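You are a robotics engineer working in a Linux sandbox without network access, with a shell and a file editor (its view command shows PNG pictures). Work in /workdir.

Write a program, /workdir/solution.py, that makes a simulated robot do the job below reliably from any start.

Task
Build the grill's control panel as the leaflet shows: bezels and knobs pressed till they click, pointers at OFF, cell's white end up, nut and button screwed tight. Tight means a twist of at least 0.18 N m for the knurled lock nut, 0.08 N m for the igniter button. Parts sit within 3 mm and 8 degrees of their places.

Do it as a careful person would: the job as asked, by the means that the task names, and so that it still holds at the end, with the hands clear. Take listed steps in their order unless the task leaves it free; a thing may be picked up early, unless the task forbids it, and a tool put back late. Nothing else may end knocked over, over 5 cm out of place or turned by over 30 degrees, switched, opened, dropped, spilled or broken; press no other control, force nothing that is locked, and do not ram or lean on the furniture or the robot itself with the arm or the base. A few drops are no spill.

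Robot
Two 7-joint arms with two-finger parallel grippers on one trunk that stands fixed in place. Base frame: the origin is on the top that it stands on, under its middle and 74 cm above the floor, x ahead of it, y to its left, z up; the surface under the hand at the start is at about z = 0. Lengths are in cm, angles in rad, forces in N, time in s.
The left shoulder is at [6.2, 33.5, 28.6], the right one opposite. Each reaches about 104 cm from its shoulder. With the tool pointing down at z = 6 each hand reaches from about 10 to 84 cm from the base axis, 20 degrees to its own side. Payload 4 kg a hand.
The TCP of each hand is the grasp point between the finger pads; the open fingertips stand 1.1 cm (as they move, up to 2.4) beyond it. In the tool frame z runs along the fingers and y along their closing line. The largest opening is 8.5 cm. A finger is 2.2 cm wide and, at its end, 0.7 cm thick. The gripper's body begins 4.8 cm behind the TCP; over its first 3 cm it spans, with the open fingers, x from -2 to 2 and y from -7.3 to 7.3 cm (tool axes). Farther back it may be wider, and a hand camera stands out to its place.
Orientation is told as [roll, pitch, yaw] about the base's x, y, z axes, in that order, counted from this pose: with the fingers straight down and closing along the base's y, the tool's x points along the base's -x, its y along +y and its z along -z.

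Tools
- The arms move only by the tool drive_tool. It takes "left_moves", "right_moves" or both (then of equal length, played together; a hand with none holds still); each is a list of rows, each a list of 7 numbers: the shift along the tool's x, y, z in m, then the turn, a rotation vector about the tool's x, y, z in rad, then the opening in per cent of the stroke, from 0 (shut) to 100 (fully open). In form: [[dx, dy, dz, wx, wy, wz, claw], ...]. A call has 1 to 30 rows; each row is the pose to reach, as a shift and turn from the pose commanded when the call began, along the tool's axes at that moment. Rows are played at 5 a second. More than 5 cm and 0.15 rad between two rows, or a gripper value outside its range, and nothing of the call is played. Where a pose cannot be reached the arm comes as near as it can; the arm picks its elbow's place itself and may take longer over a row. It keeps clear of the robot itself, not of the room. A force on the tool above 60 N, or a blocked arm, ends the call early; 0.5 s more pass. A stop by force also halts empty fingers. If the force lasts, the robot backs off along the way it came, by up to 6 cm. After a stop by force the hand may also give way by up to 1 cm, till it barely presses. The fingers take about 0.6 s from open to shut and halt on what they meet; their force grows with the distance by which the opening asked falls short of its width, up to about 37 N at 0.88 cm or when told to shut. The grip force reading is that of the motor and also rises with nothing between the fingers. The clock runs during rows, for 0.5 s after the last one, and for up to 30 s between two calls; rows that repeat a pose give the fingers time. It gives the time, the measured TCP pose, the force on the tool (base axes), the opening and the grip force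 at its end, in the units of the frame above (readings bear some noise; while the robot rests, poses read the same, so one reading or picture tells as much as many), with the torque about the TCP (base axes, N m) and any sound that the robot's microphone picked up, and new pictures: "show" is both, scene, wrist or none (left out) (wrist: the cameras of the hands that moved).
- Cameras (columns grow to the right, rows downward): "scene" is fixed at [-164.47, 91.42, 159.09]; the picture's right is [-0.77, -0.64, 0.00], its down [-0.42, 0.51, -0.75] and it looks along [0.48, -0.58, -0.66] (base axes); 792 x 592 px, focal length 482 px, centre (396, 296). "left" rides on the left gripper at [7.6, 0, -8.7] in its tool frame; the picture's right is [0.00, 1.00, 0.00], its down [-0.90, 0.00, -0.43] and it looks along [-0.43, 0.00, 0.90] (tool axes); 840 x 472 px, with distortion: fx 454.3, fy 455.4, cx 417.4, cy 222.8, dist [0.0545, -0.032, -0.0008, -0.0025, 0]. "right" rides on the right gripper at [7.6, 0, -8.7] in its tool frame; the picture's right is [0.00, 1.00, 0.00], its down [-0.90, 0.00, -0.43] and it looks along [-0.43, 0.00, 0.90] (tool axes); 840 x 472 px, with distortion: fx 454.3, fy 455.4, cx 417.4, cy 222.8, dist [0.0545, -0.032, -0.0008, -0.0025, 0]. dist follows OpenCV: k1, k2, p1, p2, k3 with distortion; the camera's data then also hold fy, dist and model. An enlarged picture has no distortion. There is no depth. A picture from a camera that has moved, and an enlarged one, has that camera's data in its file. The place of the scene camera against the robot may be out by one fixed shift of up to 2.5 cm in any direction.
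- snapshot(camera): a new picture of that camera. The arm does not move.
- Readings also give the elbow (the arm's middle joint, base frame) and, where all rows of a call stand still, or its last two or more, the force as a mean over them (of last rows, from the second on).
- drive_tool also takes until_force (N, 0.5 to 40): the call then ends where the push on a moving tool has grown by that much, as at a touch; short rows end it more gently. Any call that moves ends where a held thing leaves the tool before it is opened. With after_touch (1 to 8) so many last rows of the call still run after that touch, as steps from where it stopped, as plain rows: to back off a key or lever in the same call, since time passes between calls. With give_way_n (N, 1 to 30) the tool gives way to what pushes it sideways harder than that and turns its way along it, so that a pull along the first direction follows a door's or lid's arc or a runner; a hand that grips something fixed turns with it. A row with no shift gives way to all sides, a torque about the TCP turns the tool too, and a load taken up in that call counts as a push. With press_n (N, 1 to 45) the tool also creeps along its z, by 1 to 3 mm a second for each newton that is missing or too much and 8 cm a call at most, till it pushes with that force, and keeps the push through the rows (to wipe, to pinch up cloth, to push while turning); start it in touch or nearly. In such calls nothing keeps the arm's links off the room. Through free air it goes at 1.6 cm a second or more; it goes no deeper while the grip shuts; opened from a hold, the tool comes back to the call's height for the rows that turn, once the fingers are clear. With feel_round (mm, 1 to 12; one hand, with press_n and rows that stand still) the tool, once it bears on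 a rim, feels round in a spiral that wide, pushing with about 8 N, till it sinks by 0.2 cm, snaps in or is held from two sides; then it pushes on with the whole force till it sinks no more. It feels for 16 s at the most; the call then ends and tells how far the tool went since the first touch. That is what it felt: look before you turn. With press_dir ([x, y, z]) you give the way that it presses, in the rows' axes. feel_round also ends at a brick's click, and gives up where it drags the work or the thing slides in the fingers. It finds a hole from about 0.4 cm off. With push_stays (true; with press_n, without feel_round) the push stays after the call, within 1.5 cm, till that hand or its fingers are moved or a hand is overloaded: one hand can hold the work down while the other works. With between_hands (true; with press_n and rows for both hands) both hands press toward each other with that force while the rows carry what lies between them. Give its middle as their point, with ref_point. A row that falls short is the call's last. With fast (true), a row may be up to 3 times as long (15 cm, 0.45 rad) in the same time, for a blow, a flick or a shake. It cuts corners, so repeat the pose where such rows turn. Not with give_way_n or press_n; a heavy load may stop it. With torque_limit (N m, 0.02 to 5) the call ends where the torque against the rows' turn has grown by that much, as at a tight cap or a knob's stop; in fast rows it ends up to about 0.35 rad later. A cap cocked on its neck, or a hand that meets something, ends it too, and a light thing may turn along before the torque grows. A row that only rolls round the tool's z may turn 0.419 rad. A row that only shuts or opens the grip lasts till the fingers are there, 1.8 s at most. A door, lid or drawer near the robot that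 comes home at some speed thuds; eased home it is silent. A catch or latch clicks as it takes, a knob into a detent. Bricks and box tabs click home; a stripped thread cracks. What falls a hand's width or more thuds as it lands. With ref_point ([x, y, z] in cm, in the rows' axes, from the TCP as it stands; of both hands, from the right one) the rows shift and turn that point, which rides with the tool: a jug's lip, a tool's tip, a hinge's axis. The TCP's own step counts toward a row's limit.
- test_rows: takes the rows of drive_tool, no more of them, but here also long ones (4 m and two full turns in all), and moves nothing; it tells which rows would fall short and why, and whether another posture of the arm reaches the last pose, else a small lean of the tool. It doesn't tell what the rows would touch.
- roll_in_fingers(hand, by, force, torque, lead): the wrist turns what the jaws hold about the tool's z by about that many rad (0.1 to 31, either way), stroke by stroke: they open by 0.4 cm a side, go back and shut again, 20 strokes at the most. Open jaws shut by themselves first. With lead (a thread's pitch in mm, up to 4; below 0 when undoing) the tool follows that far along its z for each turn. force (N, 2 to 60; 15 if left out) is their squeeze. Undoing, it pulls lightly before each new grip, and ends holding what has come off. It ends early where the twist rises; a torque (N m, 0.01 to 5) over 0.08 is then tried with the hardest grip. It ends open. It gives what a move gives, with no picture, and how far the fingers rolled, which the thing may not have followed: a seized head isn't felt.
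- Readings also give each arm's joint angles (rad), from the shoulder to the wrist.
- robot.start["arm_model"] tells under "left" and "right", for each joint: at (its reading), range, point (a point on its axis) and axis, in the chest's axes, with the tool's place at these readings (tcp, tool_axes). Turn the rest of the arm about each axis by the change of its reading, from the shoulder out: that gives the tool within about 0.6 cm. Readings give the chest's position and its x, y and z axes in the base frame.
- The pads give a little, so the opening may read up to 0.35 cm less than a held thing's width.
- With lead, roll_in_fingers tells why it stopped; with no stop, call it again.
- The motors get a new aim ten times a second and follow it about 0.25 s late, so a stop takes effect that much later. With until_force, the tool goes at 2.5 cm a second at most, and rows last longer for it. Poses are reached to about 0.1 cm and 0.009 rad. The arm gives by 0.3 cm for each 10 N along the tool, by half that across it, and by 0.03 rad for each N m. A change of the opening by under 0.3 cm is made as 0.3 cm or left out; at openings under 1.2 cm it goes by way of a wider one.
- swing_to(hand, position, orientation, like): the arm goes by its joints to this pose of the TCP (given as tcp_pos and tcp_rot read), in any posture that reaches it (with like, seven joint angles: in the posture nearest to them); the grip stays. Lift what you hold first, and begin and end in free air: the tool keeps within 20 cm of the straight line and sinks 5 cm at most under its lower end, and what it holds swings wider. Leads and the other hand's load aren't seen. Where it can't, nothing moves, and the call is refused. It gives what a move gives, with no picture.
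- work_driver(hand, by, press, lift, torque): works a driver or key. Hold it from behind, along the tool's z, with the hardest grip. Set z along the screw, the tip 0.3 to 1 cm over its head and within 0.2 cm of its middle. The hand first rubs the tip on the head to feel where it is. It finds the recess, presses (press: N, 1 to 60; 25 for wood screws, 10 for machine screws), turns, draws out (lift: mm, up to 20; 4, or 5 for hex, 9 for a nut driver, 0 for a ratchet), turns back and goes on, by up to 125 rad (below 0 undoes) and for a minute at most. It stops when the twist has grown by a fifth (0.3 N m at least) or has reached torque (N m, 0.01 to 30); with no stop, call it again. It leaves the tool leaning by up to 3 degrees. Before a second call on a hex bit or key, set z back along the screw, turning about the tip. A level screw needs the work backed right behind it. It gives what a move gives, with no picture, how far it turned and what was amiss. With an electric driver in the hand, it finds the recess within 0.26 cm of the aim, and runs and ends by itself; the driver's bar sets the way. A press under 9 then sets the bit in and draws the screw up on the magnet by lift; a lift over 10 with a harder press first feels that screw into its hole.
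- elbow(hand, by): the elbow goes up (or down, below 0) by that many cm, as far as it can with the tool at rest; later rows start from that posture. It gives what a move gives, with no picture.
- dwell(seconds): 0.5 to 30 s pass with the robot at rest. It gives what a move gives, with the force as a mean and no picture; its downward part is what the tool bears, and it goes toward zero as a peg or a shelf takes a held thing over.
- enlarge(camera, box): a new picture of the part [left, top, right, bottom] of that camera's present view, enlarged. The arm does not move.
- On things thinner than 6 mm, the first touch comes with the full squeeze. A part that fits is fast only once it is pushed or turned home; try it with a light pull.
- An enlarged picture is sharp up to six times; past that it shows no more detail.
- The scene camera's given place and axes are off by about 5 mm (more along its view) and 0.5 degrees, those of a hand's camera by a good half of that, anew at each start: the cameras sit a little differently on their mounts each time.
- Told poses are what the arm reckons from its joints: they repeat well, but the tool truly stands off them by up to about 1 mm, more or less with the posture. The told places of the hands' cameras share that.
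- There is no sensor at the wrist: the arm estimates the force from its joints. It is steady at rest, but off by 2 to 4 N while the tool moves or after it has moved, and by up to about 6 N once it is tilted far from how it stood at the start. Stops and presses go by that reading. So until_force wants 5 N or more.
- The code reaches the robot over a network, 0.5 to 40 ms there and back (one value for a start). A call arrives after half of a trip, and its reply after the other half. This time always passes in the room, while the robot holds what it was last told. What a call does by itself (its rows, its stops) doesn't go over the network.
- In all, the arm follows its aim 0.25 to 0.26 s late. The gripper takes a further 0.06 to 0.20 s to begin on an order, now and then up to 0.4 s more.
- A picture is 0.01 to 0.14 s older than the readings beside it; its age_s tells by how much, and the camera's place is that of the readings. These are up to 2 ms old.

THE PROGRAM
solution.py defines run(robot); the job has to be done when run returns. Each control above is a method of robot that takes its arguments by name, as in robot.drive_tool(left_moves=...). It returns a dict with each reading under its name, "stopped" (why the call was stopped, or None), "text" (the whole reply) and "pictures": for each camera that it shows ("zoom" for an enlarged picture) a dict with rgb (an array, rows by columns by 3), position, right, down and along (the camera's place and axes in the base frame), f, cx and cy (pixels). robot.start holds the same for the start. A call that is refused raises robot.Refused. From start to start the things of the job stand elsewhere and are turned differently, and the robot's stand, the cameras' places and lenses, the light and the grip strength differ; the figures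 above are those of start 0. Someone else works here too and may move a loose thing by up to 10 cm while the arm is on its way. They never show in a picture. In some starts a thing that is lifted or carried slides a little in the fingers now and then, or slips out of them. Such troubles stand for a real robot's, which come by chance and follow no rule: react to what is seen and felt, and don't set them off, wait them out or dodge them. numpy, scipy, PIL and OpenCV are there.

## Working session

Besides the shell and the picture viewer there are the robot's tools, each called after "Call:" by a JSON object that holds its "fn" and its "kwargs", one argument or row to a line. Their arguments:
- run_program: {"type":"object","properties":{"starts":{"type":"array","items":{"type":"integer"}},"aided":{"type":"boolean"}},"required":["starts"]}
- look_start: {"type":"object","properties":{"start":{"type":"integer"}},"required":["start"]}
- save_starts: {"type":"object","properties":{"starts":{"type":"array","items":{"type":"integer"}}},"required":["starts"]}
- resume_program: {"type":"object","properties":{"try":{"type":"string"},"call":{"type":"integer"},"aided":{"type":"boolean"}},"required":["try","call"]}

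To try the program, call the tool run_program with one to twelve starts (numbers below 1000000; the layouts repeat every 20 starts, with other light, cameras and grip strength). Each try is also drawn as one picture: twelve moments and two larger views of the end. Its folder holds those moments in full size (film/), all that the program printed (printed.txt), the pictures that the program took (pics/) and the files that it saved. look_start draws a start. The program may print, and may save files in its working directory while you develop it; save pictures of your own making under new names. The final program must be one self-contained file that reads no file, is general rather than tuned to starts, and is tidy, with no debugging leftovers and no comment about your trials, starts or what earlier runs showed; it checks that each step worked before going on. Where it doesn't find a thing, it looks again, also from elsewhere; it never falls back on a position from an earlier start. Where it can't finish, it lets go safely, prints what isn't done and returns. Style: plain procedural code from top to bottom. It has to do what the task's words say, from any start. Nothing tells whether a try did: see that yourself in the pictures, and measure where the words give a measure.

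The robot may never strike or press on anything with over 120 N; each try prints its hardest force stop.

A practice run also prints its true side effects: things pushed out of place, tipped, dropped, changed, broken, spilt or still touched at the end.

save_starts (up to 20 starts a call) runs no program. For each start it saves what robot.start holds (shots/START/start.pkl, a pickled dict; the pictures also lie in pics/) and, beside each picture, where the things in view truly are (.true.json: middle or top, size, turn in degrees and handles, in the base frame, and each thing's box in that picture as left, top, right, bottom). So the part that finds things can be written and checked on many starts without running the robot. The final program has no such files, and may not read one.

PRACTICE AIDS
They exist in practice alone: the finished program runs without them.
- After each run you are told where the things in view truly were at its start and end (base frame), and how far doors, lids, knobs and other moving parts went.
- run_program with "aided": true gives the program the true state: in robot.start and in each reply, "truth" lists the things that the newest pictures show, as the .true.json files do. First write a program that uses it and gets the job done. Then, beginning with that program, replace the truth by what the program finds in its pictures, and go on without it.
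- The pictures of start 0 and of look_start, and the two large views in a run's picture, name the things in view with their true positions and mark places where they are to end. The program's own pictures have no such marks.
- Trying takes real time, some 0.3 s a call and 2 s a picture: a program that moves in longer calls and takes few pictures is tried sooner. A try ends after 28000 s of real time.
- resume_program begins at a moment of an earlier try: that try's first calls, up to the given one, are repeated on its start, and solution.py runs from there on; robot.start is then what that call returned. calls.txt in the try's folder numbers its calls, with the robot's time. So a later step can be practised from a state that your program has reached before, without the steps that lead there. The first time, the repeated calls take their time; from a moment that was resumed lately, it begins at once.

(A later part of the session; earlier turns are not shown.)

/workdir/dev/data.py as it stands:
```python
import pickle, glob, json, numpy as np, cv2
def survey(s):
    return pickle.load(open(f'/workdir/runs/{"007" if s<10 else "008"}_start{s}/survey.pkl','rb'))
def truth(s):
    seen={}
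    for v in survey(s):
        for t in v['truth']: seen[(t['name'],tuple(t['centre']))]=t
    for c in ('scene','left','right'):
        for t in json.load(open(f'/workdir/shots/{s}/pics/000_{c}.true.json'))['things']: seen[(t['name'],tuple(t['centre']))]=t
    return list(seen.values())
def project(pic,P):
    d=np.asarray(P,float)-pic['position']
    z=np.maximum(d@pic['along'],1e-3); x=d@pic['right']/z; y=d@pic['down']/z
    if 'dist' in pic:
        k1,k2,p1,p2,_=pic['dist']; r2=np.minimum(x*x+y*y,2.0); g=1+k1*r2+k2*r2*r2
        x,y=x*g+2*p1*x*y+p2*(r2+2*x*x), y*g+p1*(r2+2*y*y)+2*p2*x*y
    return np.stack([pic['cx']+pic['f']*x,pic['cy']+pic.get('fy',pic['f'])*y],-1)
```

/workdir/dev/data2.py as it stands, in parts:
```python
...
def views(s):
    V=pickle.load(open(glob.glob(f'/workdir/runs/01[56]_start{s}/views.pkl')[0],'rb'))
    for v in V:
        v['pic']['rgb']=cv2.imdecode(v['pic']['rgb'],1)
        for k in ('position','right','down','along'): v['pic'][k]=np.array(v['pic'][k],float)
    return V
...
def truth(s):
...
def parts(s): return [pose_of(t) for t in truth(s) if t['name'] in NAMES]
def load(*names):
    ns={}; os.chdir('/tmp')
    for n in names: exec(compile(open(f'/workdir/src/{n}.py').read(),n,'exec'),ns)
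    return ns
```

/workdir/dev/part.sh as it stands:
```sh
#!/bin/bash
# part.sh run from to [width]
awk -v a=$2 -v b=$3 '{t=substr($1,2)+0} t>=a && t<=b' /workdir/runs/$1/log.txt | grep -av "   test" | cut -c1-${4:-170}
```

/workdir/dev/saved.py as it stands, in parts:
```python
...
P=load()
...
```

```bash
cd /workdir; tail -3 runs/021_start5/log.txt | cut -c1-200; cat runs/021_start5/printed.txt | tail -5; tail -2 runs/021_start5/calls.txt | cut -c1-200; echo ==== 17; dev/part.sh 021_start17 170 330 200 | grep -av found | head -30
```

```text
[91] calibrated left 27 median miss 0.013 [-0.249, -0.025, -0.179] [-5.41, -1.681, -0.161] [27.019, 4.105, 0.0, -0.001]
[141] calibrated right 24 median miss 0.019 [-0.064, 0.102, -0.183] [-5.49, -0.828, 3.562] [27.066, 4.076, 0.0, -0.001]
[151] found panel 1.708 [42.341, 5.095, 0.0, 0.035] ERR [-0.16, 0.2, -0.05, 0.0] tilt 0
97 143.3 s drive_tool
98 151.0 s swing_to
==== 17
[186] choose valve (2.9, 18.5) left at [30.183, 35.923, 0.0, 0.341] yaw 3.483 pitch 0 w 2.2 cost 13.969 relay end [33.0, 35.0, 4.027, 3.665, 0.0]
[190]   sight valve [30.262, 35.937, 0.0, 0.328] [0.992, 0.545] ERR [-0.0, -0.07, 0.0, -0.0] tilt 0
[199]   grip 2.21 45.3 [-0.092, 0.043, -0.017, 0.004, -0.009] [0.5, 0.5, 0.6]
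[202]   held [0.076, -0.075, 0.0] -0.0 0.002 [0.727, 0.731] truly [0.062, -0.034, -0.057] -0.002 tilt 1
[208]   put down [-0.012, -0.077, 0.012, 0.001, -0.005]
[210] choose valve (2.9, 18.5) left at [33.0, 35.0, 0.0, 0.527] yaw 3.669 pitch 0 w 2.2 cost 13.144 relay end [33.0, 35.0, 4.027, 3.665, 0.0]
[212]   sight valve [32.955, 34.842, 0.0, 0.524] [0.989, 0.56] ERR [-0.01, -0.06, 0.0, 0.0] tilt 0
[221]   grip 2.21 45.4 [-0.065, -0.002, 0.023, -0.004, -0.004] [0.6, -1.6, -1.3]
[224]   held [0.1, -0.069, 0.002] -0.0 0.002 [0.734, 0.736] truly [0.078, -0.057, -0.047] 0.01 tilt 1
[230]   put down [-0.009, 0.03, -0.02, 0.0, -0.011]
[232] choose valve (2.9, 18.5) left at [33.0, 35.0, 0.0, 0.532] yaw 3.674 pitch 0 w 2.2 cost 13.144 relay end [33.0, 35.0, 4.027, 3.665, 0.0]
[234]   sight valve [32.957, 34.977, 0.0, 0.526] [0.99, 0.539] ERR [-0.01, -0.0, 0.0, -0.02] tilt 0
[243]   grip 2.21 45.9 [0.053, 0.053, 0.033, 0.005, -0.002] [1.4, 0.2, 0.0]
[246]   held [-0.03, -0.047, 0.002] -0.0 0.001 [0.742, 0.728] truly [-0.03, -0.03, 0.003] 0.012 tilt 0
[252]   put down [0.009, 0.055, 0.021, 0.0, 0.004]
[255] choose valve (2.9, 18.5) left at [33.0, 35.0, 0.0, 0.53] yaw 3.672 pitch 0 w 2.2 cost 13.144 relay end [33.0, 35.0, 4.027, 3.665, 0.0]
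[257]   sight valve [33.074, 34.995, 0.0, 0.527] [0.992, 0.563] ERR [-0.09, -0.0, 0.0, 0.0] tilt 0
[266]   grip 2.21 45.2 [-0.024, -0.035, 0.053, 0.005, 0.002] [0.3, -0.8, -0.4]
[268]   held [0.11, -0.058, 0.008] 0.0 0.001 [0.721, 0.71] truly [0.076, -0.052, 0.023] 0.0 tilt 0
[275]   put down [0.017, -0.044, 0.045, 0.0, -0.0]
[277] choose valve (2.9, 18.5) left at [33.0, 35.0, 0.0, 0.525] yaw 3.666 pitch 0 w 2.2 cost 13.144 relay end [33.0, 35.0, 4.027, 3.665, 0.0]
[279]   sight valve [32.966, 34.902, 0.0, 0.523] [0.99, 0.559] ERR [-0.09, 0.0, 0.0, -0.0] tilt 0
[288]   grip 2.21 45.5 [-0.036, -0.072, -0.047, 0.003, -0.004] [1.9, 0.1, -0.7]
[290]   held [0.06, -0.05, -0.003] -0.0 0.001 [0.727, 0.738] truly [0.111, -0.0, -0.038] -0.002 tilt 0
[297]   put down [0.006, -0.017, -0.034, -0.009, 0.002]
[299] choose valve (2.9, 18.5) left at [33.0, 35.0, 0.0, 0.526] yaw 3.668 pitch 0 w 2.2 cost 13.144 relay end [33.0, 35.0, 4.027, 3.665, 0.0]
[301]   sight valve [32.986, 34.991, 0.0, 0.503] [0.989, 0.51] ERR [-0.07, -0.01, 0.0, -0.02] tilt 0
[310]   grip 2.21 45.7 [0.004, -0.071, -0.057, -0.005, -0.003] [0.0, 0.6, -0.6]
[312]   held [0.068, -0.059, -0.003] -0.0 0.0 [0.744, 0.729] truly [0.109, -0.095, -0.118] 0.0 tilt 0
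[319]   put down [-0.031, -0.015, -0.074, 0.0, -0.004]
```

```bash
cd /workdir && echo ==== 14; grep -a "found\|NO PLAN\|choose\|NO GRIP\|STOP\|SLID\|DROP" runs/021_start14/log.txt | cut -c1-170 | head -42; echo === 8; grep -a -B6 -A6 "STOP.*60\|STOP.*force" runs/021_start8/log.txt | cut -c1-190 | head -40
```

```text
==== 14
[151] found panel 1.818 [33.033, -14.16, 0.0, 0.046] ERR [0.03, -0.16, -0.05, 0.01] tilt 0
[151] found module 1.857 [45.69, 16.378, 0.0, 2.075] ERR [-0.01, -0.02, 0.0, 0.09] tilt 0
[151] found button 1.686 [24.768, 22.696, 0.0, 0.0] ERR [0.17, -0.0, -0.05, -0.0] tilt 0
[151] found nut 1.669 [33.206, 32.989, 0.0, 0.0] ERR [0.01, -0.01, 0.0, 0.0] tilt 0
[151] found knob 1.662 [14.367, -47.908, 0.0, 5.863] ERR [-0.03, -0.01, 0.0, 0.03] tilt 0
[151] found bezel 1.597 [41.842, -51.315, 0.0, 0.0] ERR [-0.06, -0.11, -0.05, 0.0] tilt 0
[151] found knob 1.565 [4.906, -64.042, 0.0, 0.687] ERR [-0.09, -0.24, 0.0, 0.02] tilt 0
[151] found knob 1.543 [29.47, -55.842, 0.0, 1.596] ERR [0.07, -0.24, 0.0, 0.13] tilt 0
[151] found valve 1.537 [22.033, 14.515, 0.0, 3.582] ERR [0.05, -0.01, 0.0, -0.01] tilt 0
[151] found knob 1.533 [50.742, -54.208, 0.0, 1.032] ERR [-0.26, -0.21, 0.0, 0.02] tilt 0
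[151] found bezel 1.527 [-2.943, -51.794, 0.0, 0.0] ERR [-0.14, -0.09, -0.05, -0.0] tilt 0
[151] found bezel 1.524 [23.2, -47.417, 0.0, 0.0] ERR [-0.0, -0.12, -0.05, 0.0] tilt 0
[151] found valve 1.521 [4.546, 9.102, 0.0, 4.774] ERR [-0.01, 0.0, 0.0, 0.03] tilt 0
[151] found bezel 1.499 [32.233, -43.996, 0.0, 0.0] ERR [0.03, -0.2, -0.05, 0.0] tilt 0
[151] found valve 1.453 [49.308, 10.213, 0.0, 4.567] ERR [-0.04, -0.06, 0.0, 0.06] tilt 0
[187] choose valve (2.9, 18.5) left at [49.308, 10.213, 0.0, 4.567] yaw 4.567 pitch 0 w 2.2 cost 7.084  end [20.042, 2.487, 6.027, -0.002, 0.0]
[235] choose valve (2.9, 8.5) left at [22.033, 14.515, 0.0, 3.582] yaw 3.582 pitch 0 w 2.2 cost 2.114  end [20.026, -7.513, 6.027, -0.002, 0.0]
[277] choose valve (2.9, -8.5) left at [4.546, 9.102, 0.0, 4.774] yaw 3.142 pitch -0.3 w 0.75 cost 10.706 relay end [43.777, 29.386, 7.322, 5.236, -0.3]
[305] choose valve (2.9, -8.5) left at [44.0, 29.0, 0.0, 6.871] yaw 10.013 pitch 0 w 2.2 cost 2.424  end [19.999, -24.513, 6.027, 3.14, 0.0]
[607]   NO PLAN []
[886]   NO PLAN []
[1167]   NO PLAN []
[1450]   NO PLAN []
[1730]   NO PLAN []
[2014]   NO PLAN []
[2294]   NO PLAN []
[2573]   NO PLAN []
[2854]   NO PLAN []
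[3134]   NO PLAN []
[3414]   NO PLAN []
[3692]   NO PLAN []
=== 8
```

```bash
cd /workdir && (dmesg 2>/dev/null | tail -3); cat /sys/fs/cgroup/memory.max /sys/fs/cgroup/memory.events 2>/dev/null; grep -a "" runs/021_start17/log.txt | awk '/^\[2(0[89]|10)\]/' | cut -c1-220 | head; echo; grep -a "STOP\|NOT\|SLID\|NO \|DROP\|refused\|posture" runs/021_start{1,2,3,8,9}/log.txt | grep -av "left the tool" | cut -c6-210 | head -30; python3 - <<'E'
import sys; sys.path.insert(0,'/workdir/dev')
import data2
print([(k,round(x,1),round(y,1)) for k,x,y,a in data2.parts(14) if k in('valve','cell')], [(t['name'],t['centre']) for t in data2.truth(14) if 'skewer' in t['name'] or 'spit' in t['name']][:12])
E
```

```text
[208]   put down [-0.012, -0.077, 0.012, 0.001, -0.005]
[210] choose valve (2.9, 18.5) left at [33.0, 35.0, 0.0, 0.527] yaw 3.669 pitch 0 w 2.2 cost 13.144 relay end [33.0, 35.0, 4.027, 3.665, 0.0]

021_start1/log.txt:[1062]   NO GRIP [0.041, 0.056, 0.053, -0.001, 0.003] ERR [0.07, -0.11, 0.0, 0.02] tilt 0
021_start2/log.txt:[662]   NO GRIP [0.014, -0.027, 0.037, -0.001, 0.003] ERR [0.04, -0.06, -0.05, 0.0] tilt 0
021_start3/log.txt:[242]   SLID
021_start3/log.txt:[1161]    posture right [14.45, -49.37, 11.66, 1.573, -0.503] [-0.642, 0.572, 0.915, 2.244, -0.476, 1.126, 0.36]
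021_start8/log.txt:[499]   NO GRIP [-0.02, -0.026, -0.066, -0.0, 0.0] ERR [-0.03, -0.0, -0.0, 0.0] tilt 0
021_start9/log.txt:[968]    posture right [21.65, -50.61, 11.41, 1.305, -0.296] [-0.552, 0.391, 0.707, 2.3, -0.539, 0.881, -0.164]
021_start9/log.txt:[980]    posture right [17.81, -66.24, 11.74, 1.045, -0.3] [-0.88, 0.616, 0.759, 1.916, -0.614, 1.133, -0.126]
021_start9/log.txt:[1254]   NO PLAN [[27.9, 44.4, 0.0, 4.1]]
021_start9/log.txt:[1353]    posture right [4.8, -49.54, 11.59, 1.307, -0.501] [-1.019, 0.585, 0.988, 2.281, -0.421, 1.089, 0.52]
021_start9/log.txt:[1366]    posture right [14.98, -66.59, 12.73, 1.567, -0.497] [-0.897, 0.794, 0.819, 1.672, -0.494, 1.449, 0.321]
[('valve', np.float64(49.3), np.float64(10.3)), ('valve', np.float64(12.4), np.float64(26.6)), ('cell', 17.7, 30.8), ('valve', np.float64(22.0), np.float64(14.5)), ('valve', np.float64(4.6), np.float64(9.1))] [('kebab skewer', [20.1, 45.9, 9.1]), ('kebab skewer', [15.1, 46.1, 9.1]), ('kebab skewer', [15.1, 37.1, 9.1]), ('spit handle', [26.5, 54.0, 2.3]), ('spit rod', [33.0, 50.4, 2.4]), ('kebab skewer', [20.1, 41.6, 9.1])]
```

```bash
cd /workdir && for a in "1 1050 1075" "2 652 672" "8 488 510" "3 228 275"; do set -- $a; echo == $1; dev/part.sh 021_start$1 $2 $3 175; done; grep -a "found knob\|sight knob" runs/021_start9/log.txt | cut -c1-130; cat > /tmp/m.py <<'E'
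import pickle,cv2,numpy as np,sys
ims=[]
for r in sys.argv[1:]:
    t,b=pickle.load(open(f'/workdir/runs/{r}/map.pkl','rb'))
    im=cv2.applyColorMap(np.clip(t*9,0,255).astype(np.uint8),cv2.COLORMAP_TURBO); im[t==0]=(60,60,60); im[(t==0)&b]=(200,200,200)
    ims.append(cv2.resize(im[::-1,::-1],None,fx=4,fy=4,interpolation=cv2.INTER_NEAREST))
cv2.imwrite('/tmp/t.png',np.hstack(ims))
E
python3 /tmp/m.py 021_start14 021_start17
```

```text
== 1
[1054]   sight knob [25.867, -36.211, 0.0, -0.384] [0.949, 0.755] ERR [0.07, -0.11, 0.0, 0.02] tilt 0
[1062]   grip 0.0 31.1 [0.041, 0.056, 0.053, -0.001, 0.003] [-1.5, 1.5, 1.4]
[1062]   NO GRIP [0.041, 0.056, 0.053, -0.001, 0.003] ERR [0.07, -0.11, 0.0, 0.02] tilt 0
[1064] choose knob (2.9, -8.5) right at [18.563, -44.33, 0.0, 4.903] yaw 1.571 pitch -0.3 w 4.5 cost 6.389 relay end [46.182, -1.315, 3.657, 2.094, -0.3]
[1067]   sight knob [18.562, -44.597, 0.0, -1.367] [0.949, 0.734] ERR [0.06, -0.1, 0.0, -0.01] tilt 0
[1075]   grip 4.36 39.0 [0.038, 0.051, -0.027, -0.002, 0.003] [1.6, 1.9, 1.0]
== 2
[654]   sight button [38.336, 22.037, 0.0, 0.0] [1.0, 0.775] ERR [0.04, -0.06, -0.05, 0.0] tilt 0
[662]   grip 0.0 39.4 [0.014, -0.027, 0.037, -0.001, 0.003] [2.0, 1.1, -2.5]
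[662]   NO GRIP [0.014, -0.027, 0.037, -0.001, 0.003] ERR [0.04, -0.06, -0.05, 0.0] tilt 0
[670] choose button (0, 0) right at [38.336, 22.037, 0.0, 0.0] yaw 4.712 pitch 0 w 2.85 cost 6.448  end [27.072, -26.013, 10.483, 3.926, 0.0]
== 8
[490]   sight nut [45.97, -0.104, -0.0, -0.26] [1.0, 0.745] ERR [-0.03, -0.0, -0.0, 0.0] tilt 0
[499]   grip 0.0 32.3 [-0.02, -0.026, -0.066, -0.0, 0.0] [-0.3, -1.0, -0.1]
[499]   NO GRIP [-0.02, -0.026, -0.066, -0.0, 0.0] ERR [-0.03, -0.0, -0.0, 0.0] tilt 0
[501] choose nut (0, 0) left at [45.97, -0.104, -0.0, -0.26] yaw 1.833 pitch 0 w 3.35 cost 4.458  end [27.076, -1.008, 8.906, 1.57, 0.0]
[504]   sight nut None [0.0, 0.133] False
[504] found nut 1.0 [40.82, 3.496, 0.0, 0.0] ERR [0.22, 0.1, 0.0, 0.0] tilt 0
== 3
[235]   grip 2.2 37.6 [-0.069, 0.001, 0.013, -0.001, -0.002] [1.0, 1.5, 0.5]
[242]   held [0.162, -0.047, 0.446] -0.043 0.001 [0.589, 0.851] truly [0.05, -0.041, 0.393] 0.0 tilt 2
[242]   SLID
[249]   held [0.103, 0.004, 0.446] -0.034 0.0 [0.631, 0.819] truly [0.024, 0.037, 0.383] 0.002 tilt 1
[255]   put down [-0.045, -0.032, -0.024, 0.0, -0.005]
[258] choose valve (2.9, 8.5) left at [43.659, 24.149, 0.0, 2.721] yaw 2.721 pitch 0 w 2.2 cost 0.578  end [30.027, 2.465, 6.027, -0.0, 0.0]
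[260]   sight valve [43.667, 24.096, 0.0, 2.721] [0.99, 0.606] ERR [0.07, -0.02, 0.0, -0.0] tilt 0
[268]   grip 2.2 37.7 [-0.057, 0.054, 0.043, -0.0, 0.005] [0.3, 0.7, -1.4]
[161] found knob 1.591 [33.294, -60.241, 0.0, 4.201] ERR [0.09, 0.06, 0.0, -0.09] tilt 0
[161] found knob 1.564 [22.174, -55.804, 0.0, 2.823] ERR [0.07, -0.3, 0.0, -0.28] tilt 0
[161] found knob 1.495 [42.1, -59.25, 0.0, 4.585] ERR [-0.3, 0.35, 0.0, 0.19] tilt 0
[161] found knob 1.047 [-5.064, -60.314, 0.0, 1.324] ERR [-10.86, -15.31, 0.0, -1.89] tilt 0
[1036]   sight knob [33.085, -60.342, 0.0, -1.974] [0.919, 0.631] ERR [-0.11, -0.04, 0.0, 0.02] tilt 0
[1088]   sight knob None [0.552, 0.0] False
[1088] found knob 1.024 [-8.793, -68.571, 0.0, 1.099] ERR [-14.59, -23.57, 0.0, -2.11] tilt 0
[1107]   sight knob None [0.661, 0.18] False
[1107] found knob 0.97 [-16.118, -63.121, 0.0, 5.06] ERR [-21.92, -18.12, 0.0, 1.85] tilt 0
[1111]   sight knob None [0.719, 0.0] False
[1111] found knob 1.108 [-13.458, -73.141, 0.0, 6.23] ERR [-19.26, -28.14, 0.0, 3.02] tilt 0
[1117]   sight knob None [0.803, 0.0] False
[1122]   sight knob [22.043, -55.528, 0.0, 3.101] [0.95, 0.675] ERR [-0.06, -0.03, 0.0, -0.01] tilt 0
[1174]   sight knob [42.44, -59.585, -0.0, -1.926] [0.949, 0.66] ERR [0.04, 0.02, -0.0, -0.04] tilt 0
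[1240] found knob 1.005 [27.852, 44.43, 0.0, 4.131] ERR [-2.15, 41.83, -6.8, -2.15] tilt 0
[1330] found knob 0.998 [6.137, -44.795, 0.0, 3.35] ERR [0.34, 0.2, 0.0, 0.14] tilt 0
[1353]   sight knob [5.839, -45.095, -0.0, -3.052] [0.943, 0.697] ERR [0.04, -0.1, -0.0, 0.02] tilt 0
[1392]   sight knob [14.946, -65.896, -0.0, -2.815] [0.948, 0.622] ERR [-0.05, 0.0, -0.0, -0.01] tilt 0
```

View /tmp/t.png

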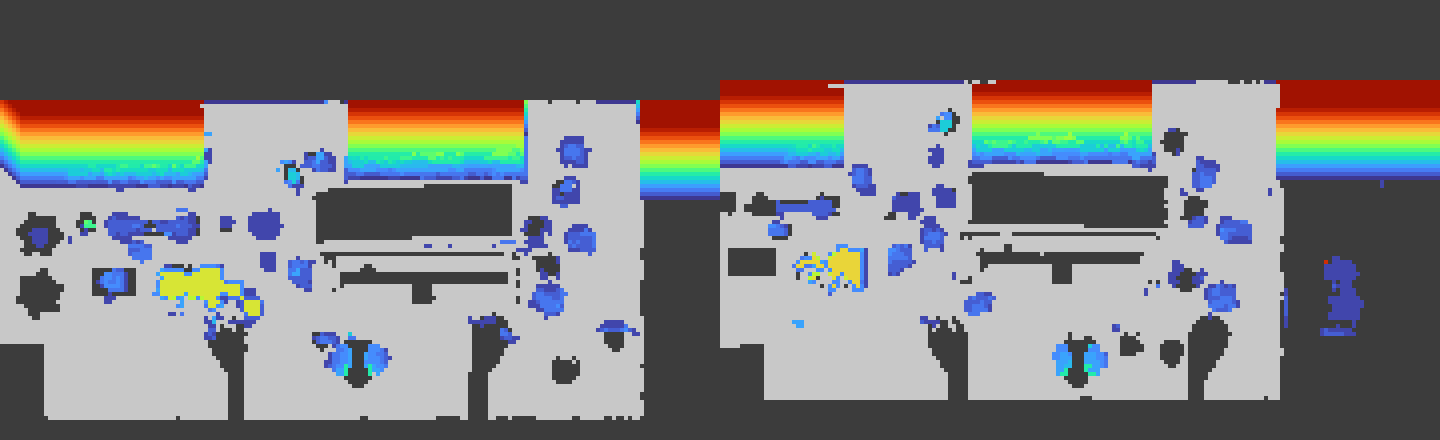

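```bash
cd /workdir && grep -a "STOP" runs/021_start8/log.txt | cut -c1-200; awk '/choose bezel/{f=1} f' runs/021_start8/log.txt | grep -a "press\|lowered\|on top\|seated\|heard\|held" | cut -c1-150 | tail -32; cat > /tmp/a.py <<'E'
import sys,time,resource; sys.path.insert(0,'/workdir/dev')
from saved import P,np
import data2,os
os.chdir('/tmp')
rss=lambda t:print(t,resource.getrusage(0).ru_maxrss//1024,'MB','%.1fs'%time.process_time())
P['log']=lambda *a:None; rss('import')
V=[P['as_view'](v['pic'],v['hand'],np.array([*v['pose'][:4],v['pose'][4] if len(v['pose'])>4 else 0]),8.5) for v in data2.views(25) if v['tag']=='survey']; rss('views')
W=P['world']; W['mount']={h:np.zeros(6) for h in P['SIDE']}; W['wood']={h:P['wood_hue']([v for v in V if v['hand']==h]) for h in P['SIDE']}; W['shoulders']={'left':[6,33,28],'right':[6,-33,28]}
jig=P['find_jig'](V); W.update(things=[dict(kind='jig',place=jig,built=True)],posts=np.zeros((0,4)),false=[]); rss('jig')
P['list_things'](V,['panel'],(32,jig[1],0),62); rss('panel')
P['map_bench'](V,jig); rss('map')
P['list_things'](V,P['PARTS'],(32,jig[1],0),62); rss('parts')
E
python3 /tmp/a.py
```

```text
[867]   STOP right stopped in row 1 (right hand): the held thing left the tool; the commanded pose is now the [30.18, 17.47, 11.27, 2.356, -0.002] [30.1, 17.48, 12.614, 2.356, 0.0]
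[913]   STOP right stopped in row 1 (right hand): the held thing left the tool; the commanded pose is now the [29.98, 7.6, 11.05, 2.353, -0.001] [30.01, 7.52, 12.624, 2.353, 0.0]
[1048]   STOP right stopped in row 1 (right hand): the held thing left the tool; the commanded pose is now the [30.05, -9.51, 11.46, 2.618, -0.004] [30.09, -9.5, 12.59, 2.618, 0.0]
[1123]   STOP right stopped in row 1 (right hand): the held thing left the tool; the commanded pose is now the [30.03, -19.42, 11.62, 2.351, -0.002] [30.01, -19.5, 12.672, 2.351, 0.0]
[1155]   lowered [-0.068, 0.019, 0.102, 0.001, 0.005] [-1.0, 1.1, 0.7]
[1157]   press 14 [0.1, 0.01, -0.03, 0.0, 0.0]
[1159] heard: snap
[1159]   press 22 [0.12, 0.0, -0.11, 0.0, 0.002]
[1162]   seated knob 0.658 [0.068, -0.018, -0.0, 0.038] ERR [0.04, -0.06, -0.0, -0.02] tilt 0
[1183]   held [-0.035, 0.066, -0.001] -0.0 -0.069 [0.5, 0.433] truly [-0.06, -0.019, -0.022] 0.008 tilt 0
[1188]   lowered [0.03, 0.093, 0.109, 0.002, -0.002] [-0.6, -0.7, -0.3]
[1190]   press 14 [0.02, 0.01, -0.02, -0.001, 0.004]
[1192]   press 22 [0.02, 0.01, -0.03, -0.008, 0.011]
[1200]   on top -0.188
[1203]   press top 30 -0.228
[1205] heard: snap
[1205]   press top 38 -0.308
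[1209]   seated knob 0.533 [0.007, 0.118, 0.0, 0.045] ERR [0.03, -0.16, -0.0, -0.07] tilt 0
[1230]   held [0.031, 0.024, 0.004] 0.0 -0.045 [0.449, 0.48] truly [-0.004, 0.006, 0.118] 0.028 tilt 0
[1237]   lowered [-0.004, -0.006, 0.264, -0.002, -0.002] [0.1, 1.0, 1.2]
[1239]   press 14 [0.05, 0.09, -0.03, 0.002, 0.002]
[1240]   press 22 [0.05, 0.09, -0.04, 0.002, 0.004]
[1249]   on top -0.333
[1251]   press top 30 -0.363
[1254] heard: snap
[1254]   press top 38 -0.443
[1257]   seated knob 0.513 [0.01, 0.046, -0.0, 0.019] ERR [0.01, -0.06, -0.0, -0.07] tilt 0
[1274]   held [-0.016, 0.111, 0.006] 0.0 -0.042 [0.749, 0.774] truly [-0.242, 0.042, 0.098] -0.022 tilt 1
[1318]   held [0.115, 0.075, 0.006] 0.0 0.059 [0.606, 0.7] truly [0.036, -0.002, 0.248] 0.019 tilt 0
[1325]   lowered [-0.002, 0.064, 0.392, 0.003, -0.0] [-1.2, 0.3, 0.9]
[1327]   press 14 [0.03, 0.02, -0.02, 0.002, 0.0]
[1328]   press 22 [0.05, 0.05, -0.03, 0.002, 0.0]
[1337]   on top -0.431
[1339] heard: snap
[1339]   press top 30 -0.561
[1344]   seated knob 0.52 [0.077, -0.009, 0.0, -0.03] ERR [0.0, 0.04, -0.0, 0.03] tilt 0
import 93 MB 0.6s
views 133 MB 0.9s
jig 306 MB 2.8s
panel 309 MB 11.9s
map 526 MB 28.1s
parts 526 MB 47.0s
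```

```bash
cd /workdir && ls && wc -l src/*.py && cat src/a_head.py src/b_motion.py
```

```text
bak
build.py
dev
lay.py
pics
runs
shots
solution.py
src
start0
   44 src/a_head.py
  184 src/b_motion.py
  149 src/c_parts.py
  281 src/d_vision.py
  132 src/e_room.py
  204 src/f_survey.py
  403 src/g_work.py
 1397 total
"""Builds the grill's control panel on its jig, in the leaflet's order.

Lengths are in cm, angles in rad. A tool pose is (x, y, z, yaw, pitch); the pitch is about the closing line.
"""
import itertools
import math

import cv2
import numpy as np
from scipy import ndimage
from scipy.optimize import least_squares
from scipy.spatial.distance import cdist
from scipy.spatial.transform import Rotation
import pickle, os, json, time  # dev
LOG = open('log.txt', 'w')  # dev
def log(*a): print(f"[{world['now']['clock']:.0f}]" if 'now' in world else '', *[np.round(v, 3).tolist() if isinstance(v, (np.ndarray, float, np.floating)) else v for v in a], file=LOG, flush=True)  # dev

TAU = 2 * math.pi
SIDE = {'left': 1, 'right': -1}
OTHER = {'left': 'right', 'right': 'left'}
FULL_OPENING = 8.5
WRIST = 31.0
UPPER_ARM, FOREARM = 42.1, 31.4
HIGH = 40.0

world = {}


class Unfinished(Exception):
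    """The job cannot go on; the message says why."""

NAMES = {'valve': 'gas valve', 'module': 'igniter module', 'cell': 'igniter cell', 'nut': 'knurled lock nut', 'button': 'igniter button', 'bezel': 'knob bezel', 'knob': 'control knob', 'panel': 'control panel'}  # dev
HEIGHT = {'valve': 6.4, 'module': 7.4, 'cell': 5, 'nut': 1, 'button': 2.5, 'bezel': 1.3, 'knob': 3.2, 'panel': 3.3}  # dev
TRUTH, SAVED = {}, []  # dev
def true_place(t, kind):  # dev
    a = math.radians(t['yaw']) + math.pi / 2; back = {'valve': 1.2, 'panel': 2.9}.get(kind, 0)  # dev
    return np.array([t['centre'][0] - back * math.cos(a), t['centre'][1] - back * math.sin(a), t['centre'][2] - HEIGHT[kind] / 2, a]), t['tilt']  # dev
def versus_truth(kind, place, fresh=False):  # dev
    all_ = [true_place(t, kind) for t in (world['now'].get('truth', []) if fresh else TRUTH.values()) if t['name'] == NAMES[kind]]  # dev
    if not all_: return ''  # dev
    p, tilt = min(all_, key=lambda q: np.linalg.norm(q[0][:2] - place[:2])); e = place - p; e[3] = wrap(e[3] * 2) / 2 if kind == 'module' else wrap(e[3]) * ('keyed' in PARTS[kind])  # dev
    return f'ERR {np.round(e, 2).tolist()} tilt {tilt}'  # dev
def save(tag, view, **more):  # dev
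    SAVED.append(tag); pickle.dump(dict({k: v for k, v in view.items() if k not in ('colours', 'soft')}, rgb=cv2.imencode('.png', view['rgb'])[1], tag=tag, truth=world['now'].get('truth'), mount=world['mount'], wood=world['wood'], **more), open(f'v{len(SAVED):03d}_{tag}.pkl', 'wb'))  # dev


# ---------------------------------------------------------------- the arms

def wrap(angle):
    return (angle + math.pi) % TAU - math.pi


def turned(yaw=0.0, pitch=0.0, roll=0.0):
    return Rotation.from_euler('xyz', [roll, pitch, yaw]).as_matrix()


def tool_axes(pose):
    return turned(*pose[3:]) * [-1.0, 1.0, -1.0]


def frame(origin, axes):
    """Origins and axes as 4 by 4 matrices."""
    matrix = np.zeros((*np.shape(axes)[:-2], 4, 4))
    matrix[..., :3, :3], matrix[..., :3, 3], matrix[..., 3, 3] = axes, origin, 1
    return matrix


def place_frame(place):
    return frame(place[:3], turned(place[3]))


def tool_frame(pose):
    return frame(pose[:3], tool_axes(pose))


def out_of(matrix, points):
    return points @ np.swapaxes(matrix[..., :3, :3], -1, -2) + matrix[..., None, :3, 3]


def into(matrix, points):
    return (points - matrix[:3, 3]) @ matrix[:3, :3]


def heading(yaw):
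    return np.array([math.cos(yaw), math.sin(yaw)])


def fingertip(opening):
    """How far the fingertips stand beyond the TCP."""
    return math.sqrt(5.71 ** 2 - (opening / 2 - 0.49) ** 2) - 3.2


def claw(opening):
    return float(min(100, 100 * opening / FULL_OPENING))


def shoulder(hand):
    return np.array(world['shoulders'][hand])


def wrist(hand, pose):
    """The wrist's place, counted from the shoulder."""
    lean = WRIST * math.sin(pose[4]) * heading(pose[3])
    return np.array([pose[0] + lean[0], pose[1] + lean[1], pose[2] + WRIST * math.cos(pose[4])]) - shoulder(hand)


def azimuth(hand, pose):
    x, y, _ = wrist(hand, pose)
    return math.atan2(y, x)


def twist(hand, pose):
    """The tool's yaw against the arm; the last joint ends near 0 and near a full turn."""
    return (pose[3] - azimuth(hand, pose)) % TAU


def wound(hand, pose):
    """The same pose, its yaw counted so that the last joint stays within its range."""
    return np.array([*pose[:3], azimuth(hand, pose) + twist(hand, pose), pose[4]], float)


def note(reply):
    world['now'].update(reply)
    world['heard'] += [line for line in reply['text'].splitlines() if line.startswith('heard')]
    if any(line.startswith('heard') for line in reply['text'].splitlines()): log(world['heard'][-1])  # dev
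    return reply


def reading(hand, name):
    return world['now'][hand + '_' + name]


def measured(hand):
    """The tool's (x, y, z, yaw, pitch, roll), its yaw counted as the wrist is wound."""
    roll, pitch, yaw = reading(hand, 'tcp_rot')
    pose = np.array([*reading(hand, 'tcp_pos'), yaw, pitch, roll], float)
    joints = reading(hand, 'joint angles')
    about = azimuth(hand, pose) + math.pi - SIDE[hand] * (joints[6] + joints[4] * math.cos(joints[5]))
    pose[3] = about + wrap(yaw - about)
    return pose


def here(hand):
    return measured(hand)[:5]


def raised(pose, by):
    return np.array(pose, float) + [0, 0, by, 0, 0]


def rows_to(hand, poses, opening):
    now = measured(hand)
    axes, rows, turn = tool_axes(now), [], np.zeros(3)
    for pose in np.array(poses, float):
        short = Rotation.from_matrix(axes.T @ tool_axes(pose)).as_rotvec()
        turns = [short * (1 + k * TAU / (np.linalg.norm(short) + 1e-9)) for k in (-1, 0, 1)]
        turn = turns[np.argmin(np.linalg.norm(turns - turn, axis=1))]
        rows.append([*(axes.T @ (pose[:3] - now[:3]) / 100).tolist(), *turn.tolist(), claw(opening)])
    return {hand + '_moves': rows}


def in_steps(start, poses, step):
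    steps = []
    for end in np.array(poses, float):
        change = end - start
        count = math.ceil(max(np.linalg.norm(change[:3]) / step, np.linalg.norm(change[3:]) / 0.12, 1e-6))
        steps += [start + change * k / count for k in range(1, count + 1)]
        start = end
    return steps


def move(robot, hand, poses, opening, step=3.5, **options):
    """Goes through the poses in straight lines; False if something stopped the hand."""
    world['opening'][hand] = opening
    steps = in_steps(here(hand), poses, step)
    while steps:
        count = min(24, len(steps))
        reply = note(robot.drive_tool(**rows_to(hand, steps[:count], opening), **options))
        if reply['stopped']:
            if options.get('until_force') != 6 or 'as was asked' not in reply['stopped']: log('  STOP', hand, reply['stopped'][:90], here(hand), steps[count - 1])  # dev
            return False
        steps = in_steps(here(hand), steps[count:], 1.3 * step) if steps[count:] else []
    return True


def settle(robot, hand, pose, opening):
    """Takes out what is left between the measured pose and the wanted one."""
    for _ in range(3):
        miss = measured(hand) - [*pose, 0.0]
        if np.abs(miss[:3]).max() < 0.035 and np.abs(wrap(miss[3:])).max() < 0.003:
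            break
        move(robot, hand, [pose], opening)
    return np.linalg.norm(here(hand)[:3] - pose[:3]) < 0.3 and np.abs(wrap(here(hand)[3:] - pose[3:])).max() < 0.025


def natural_joints(hand, pose):
    """The posture with the elbow straight above the line from shoulder to wrist."""
    reach = wrist(hand, pose)
    length = np.linalg.norm(reach)
    bend = math.acos(np.clip((length ** 2 - UPPER_ARM ** 2 - FOREARM ** 2) / (2 * UPPER_ARM * FOREARM), -1, 1))
    lean = math.acos(reach[2] / length) - math.atan2(FOREARM * math.sin(bend), UPPER_ARM + FOREARM * math.cos(bend))
    return [-SIDE[hand] * azimuth(hand, pose), lean, 0.0, bend, 0.0, math.pi - lean - bend,
            SIDE[hand] * (math.pi - twist(hand, pose))]


def swing(robot, hand, pose):
    try:
        note(robot.swing_to(hand=hand, position=[float(v) for v in pose[:3]],
                            orientation=[0.0, float(pose[4]), float(wrap(pose[3]))],
                            like=[float(v) for v in natural_joints(hand, pose)]))
    except robot.Refused as why:
        log('swing refused', hand, np.array(pose), why)  # dev
        return False
    return np.linalg.norm(here(hand)[:3] - pose[:3]) < 1.0


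def arc(hand, start, end, z):
    """Poses at height z from one pose to another: nearly straight, but round the shoulder."""
    a, b = wrist(hand, start)[:2], wrist(hand, end)[:2]
    least = min(26.0, np.linalg.norm(a), np.linalg.norm(b))
    count = math.ceil(max(np.linalg.norm(b - a) / 9, abs(end[3] - start[3]) / 0.9, 1))
    poses = []
    for t in np.linspace(0, 1, count + 1):
        yaw, pitch = start[3:] + t * (end[3:] - start[3:])
        turn = azimuth(hand, start) + t * (azimuth(hand, end) - azimuth(hand, start))
        place = shoulder(hand)[:2] + max(least, np.linalg.norm(a + t * (b - a))) * heading(turn)
        poses.append(np.array([*(place - WRIST * math.sin(pitch) * heading(yaw)), z, yaw, pitch]))
    return poses
```

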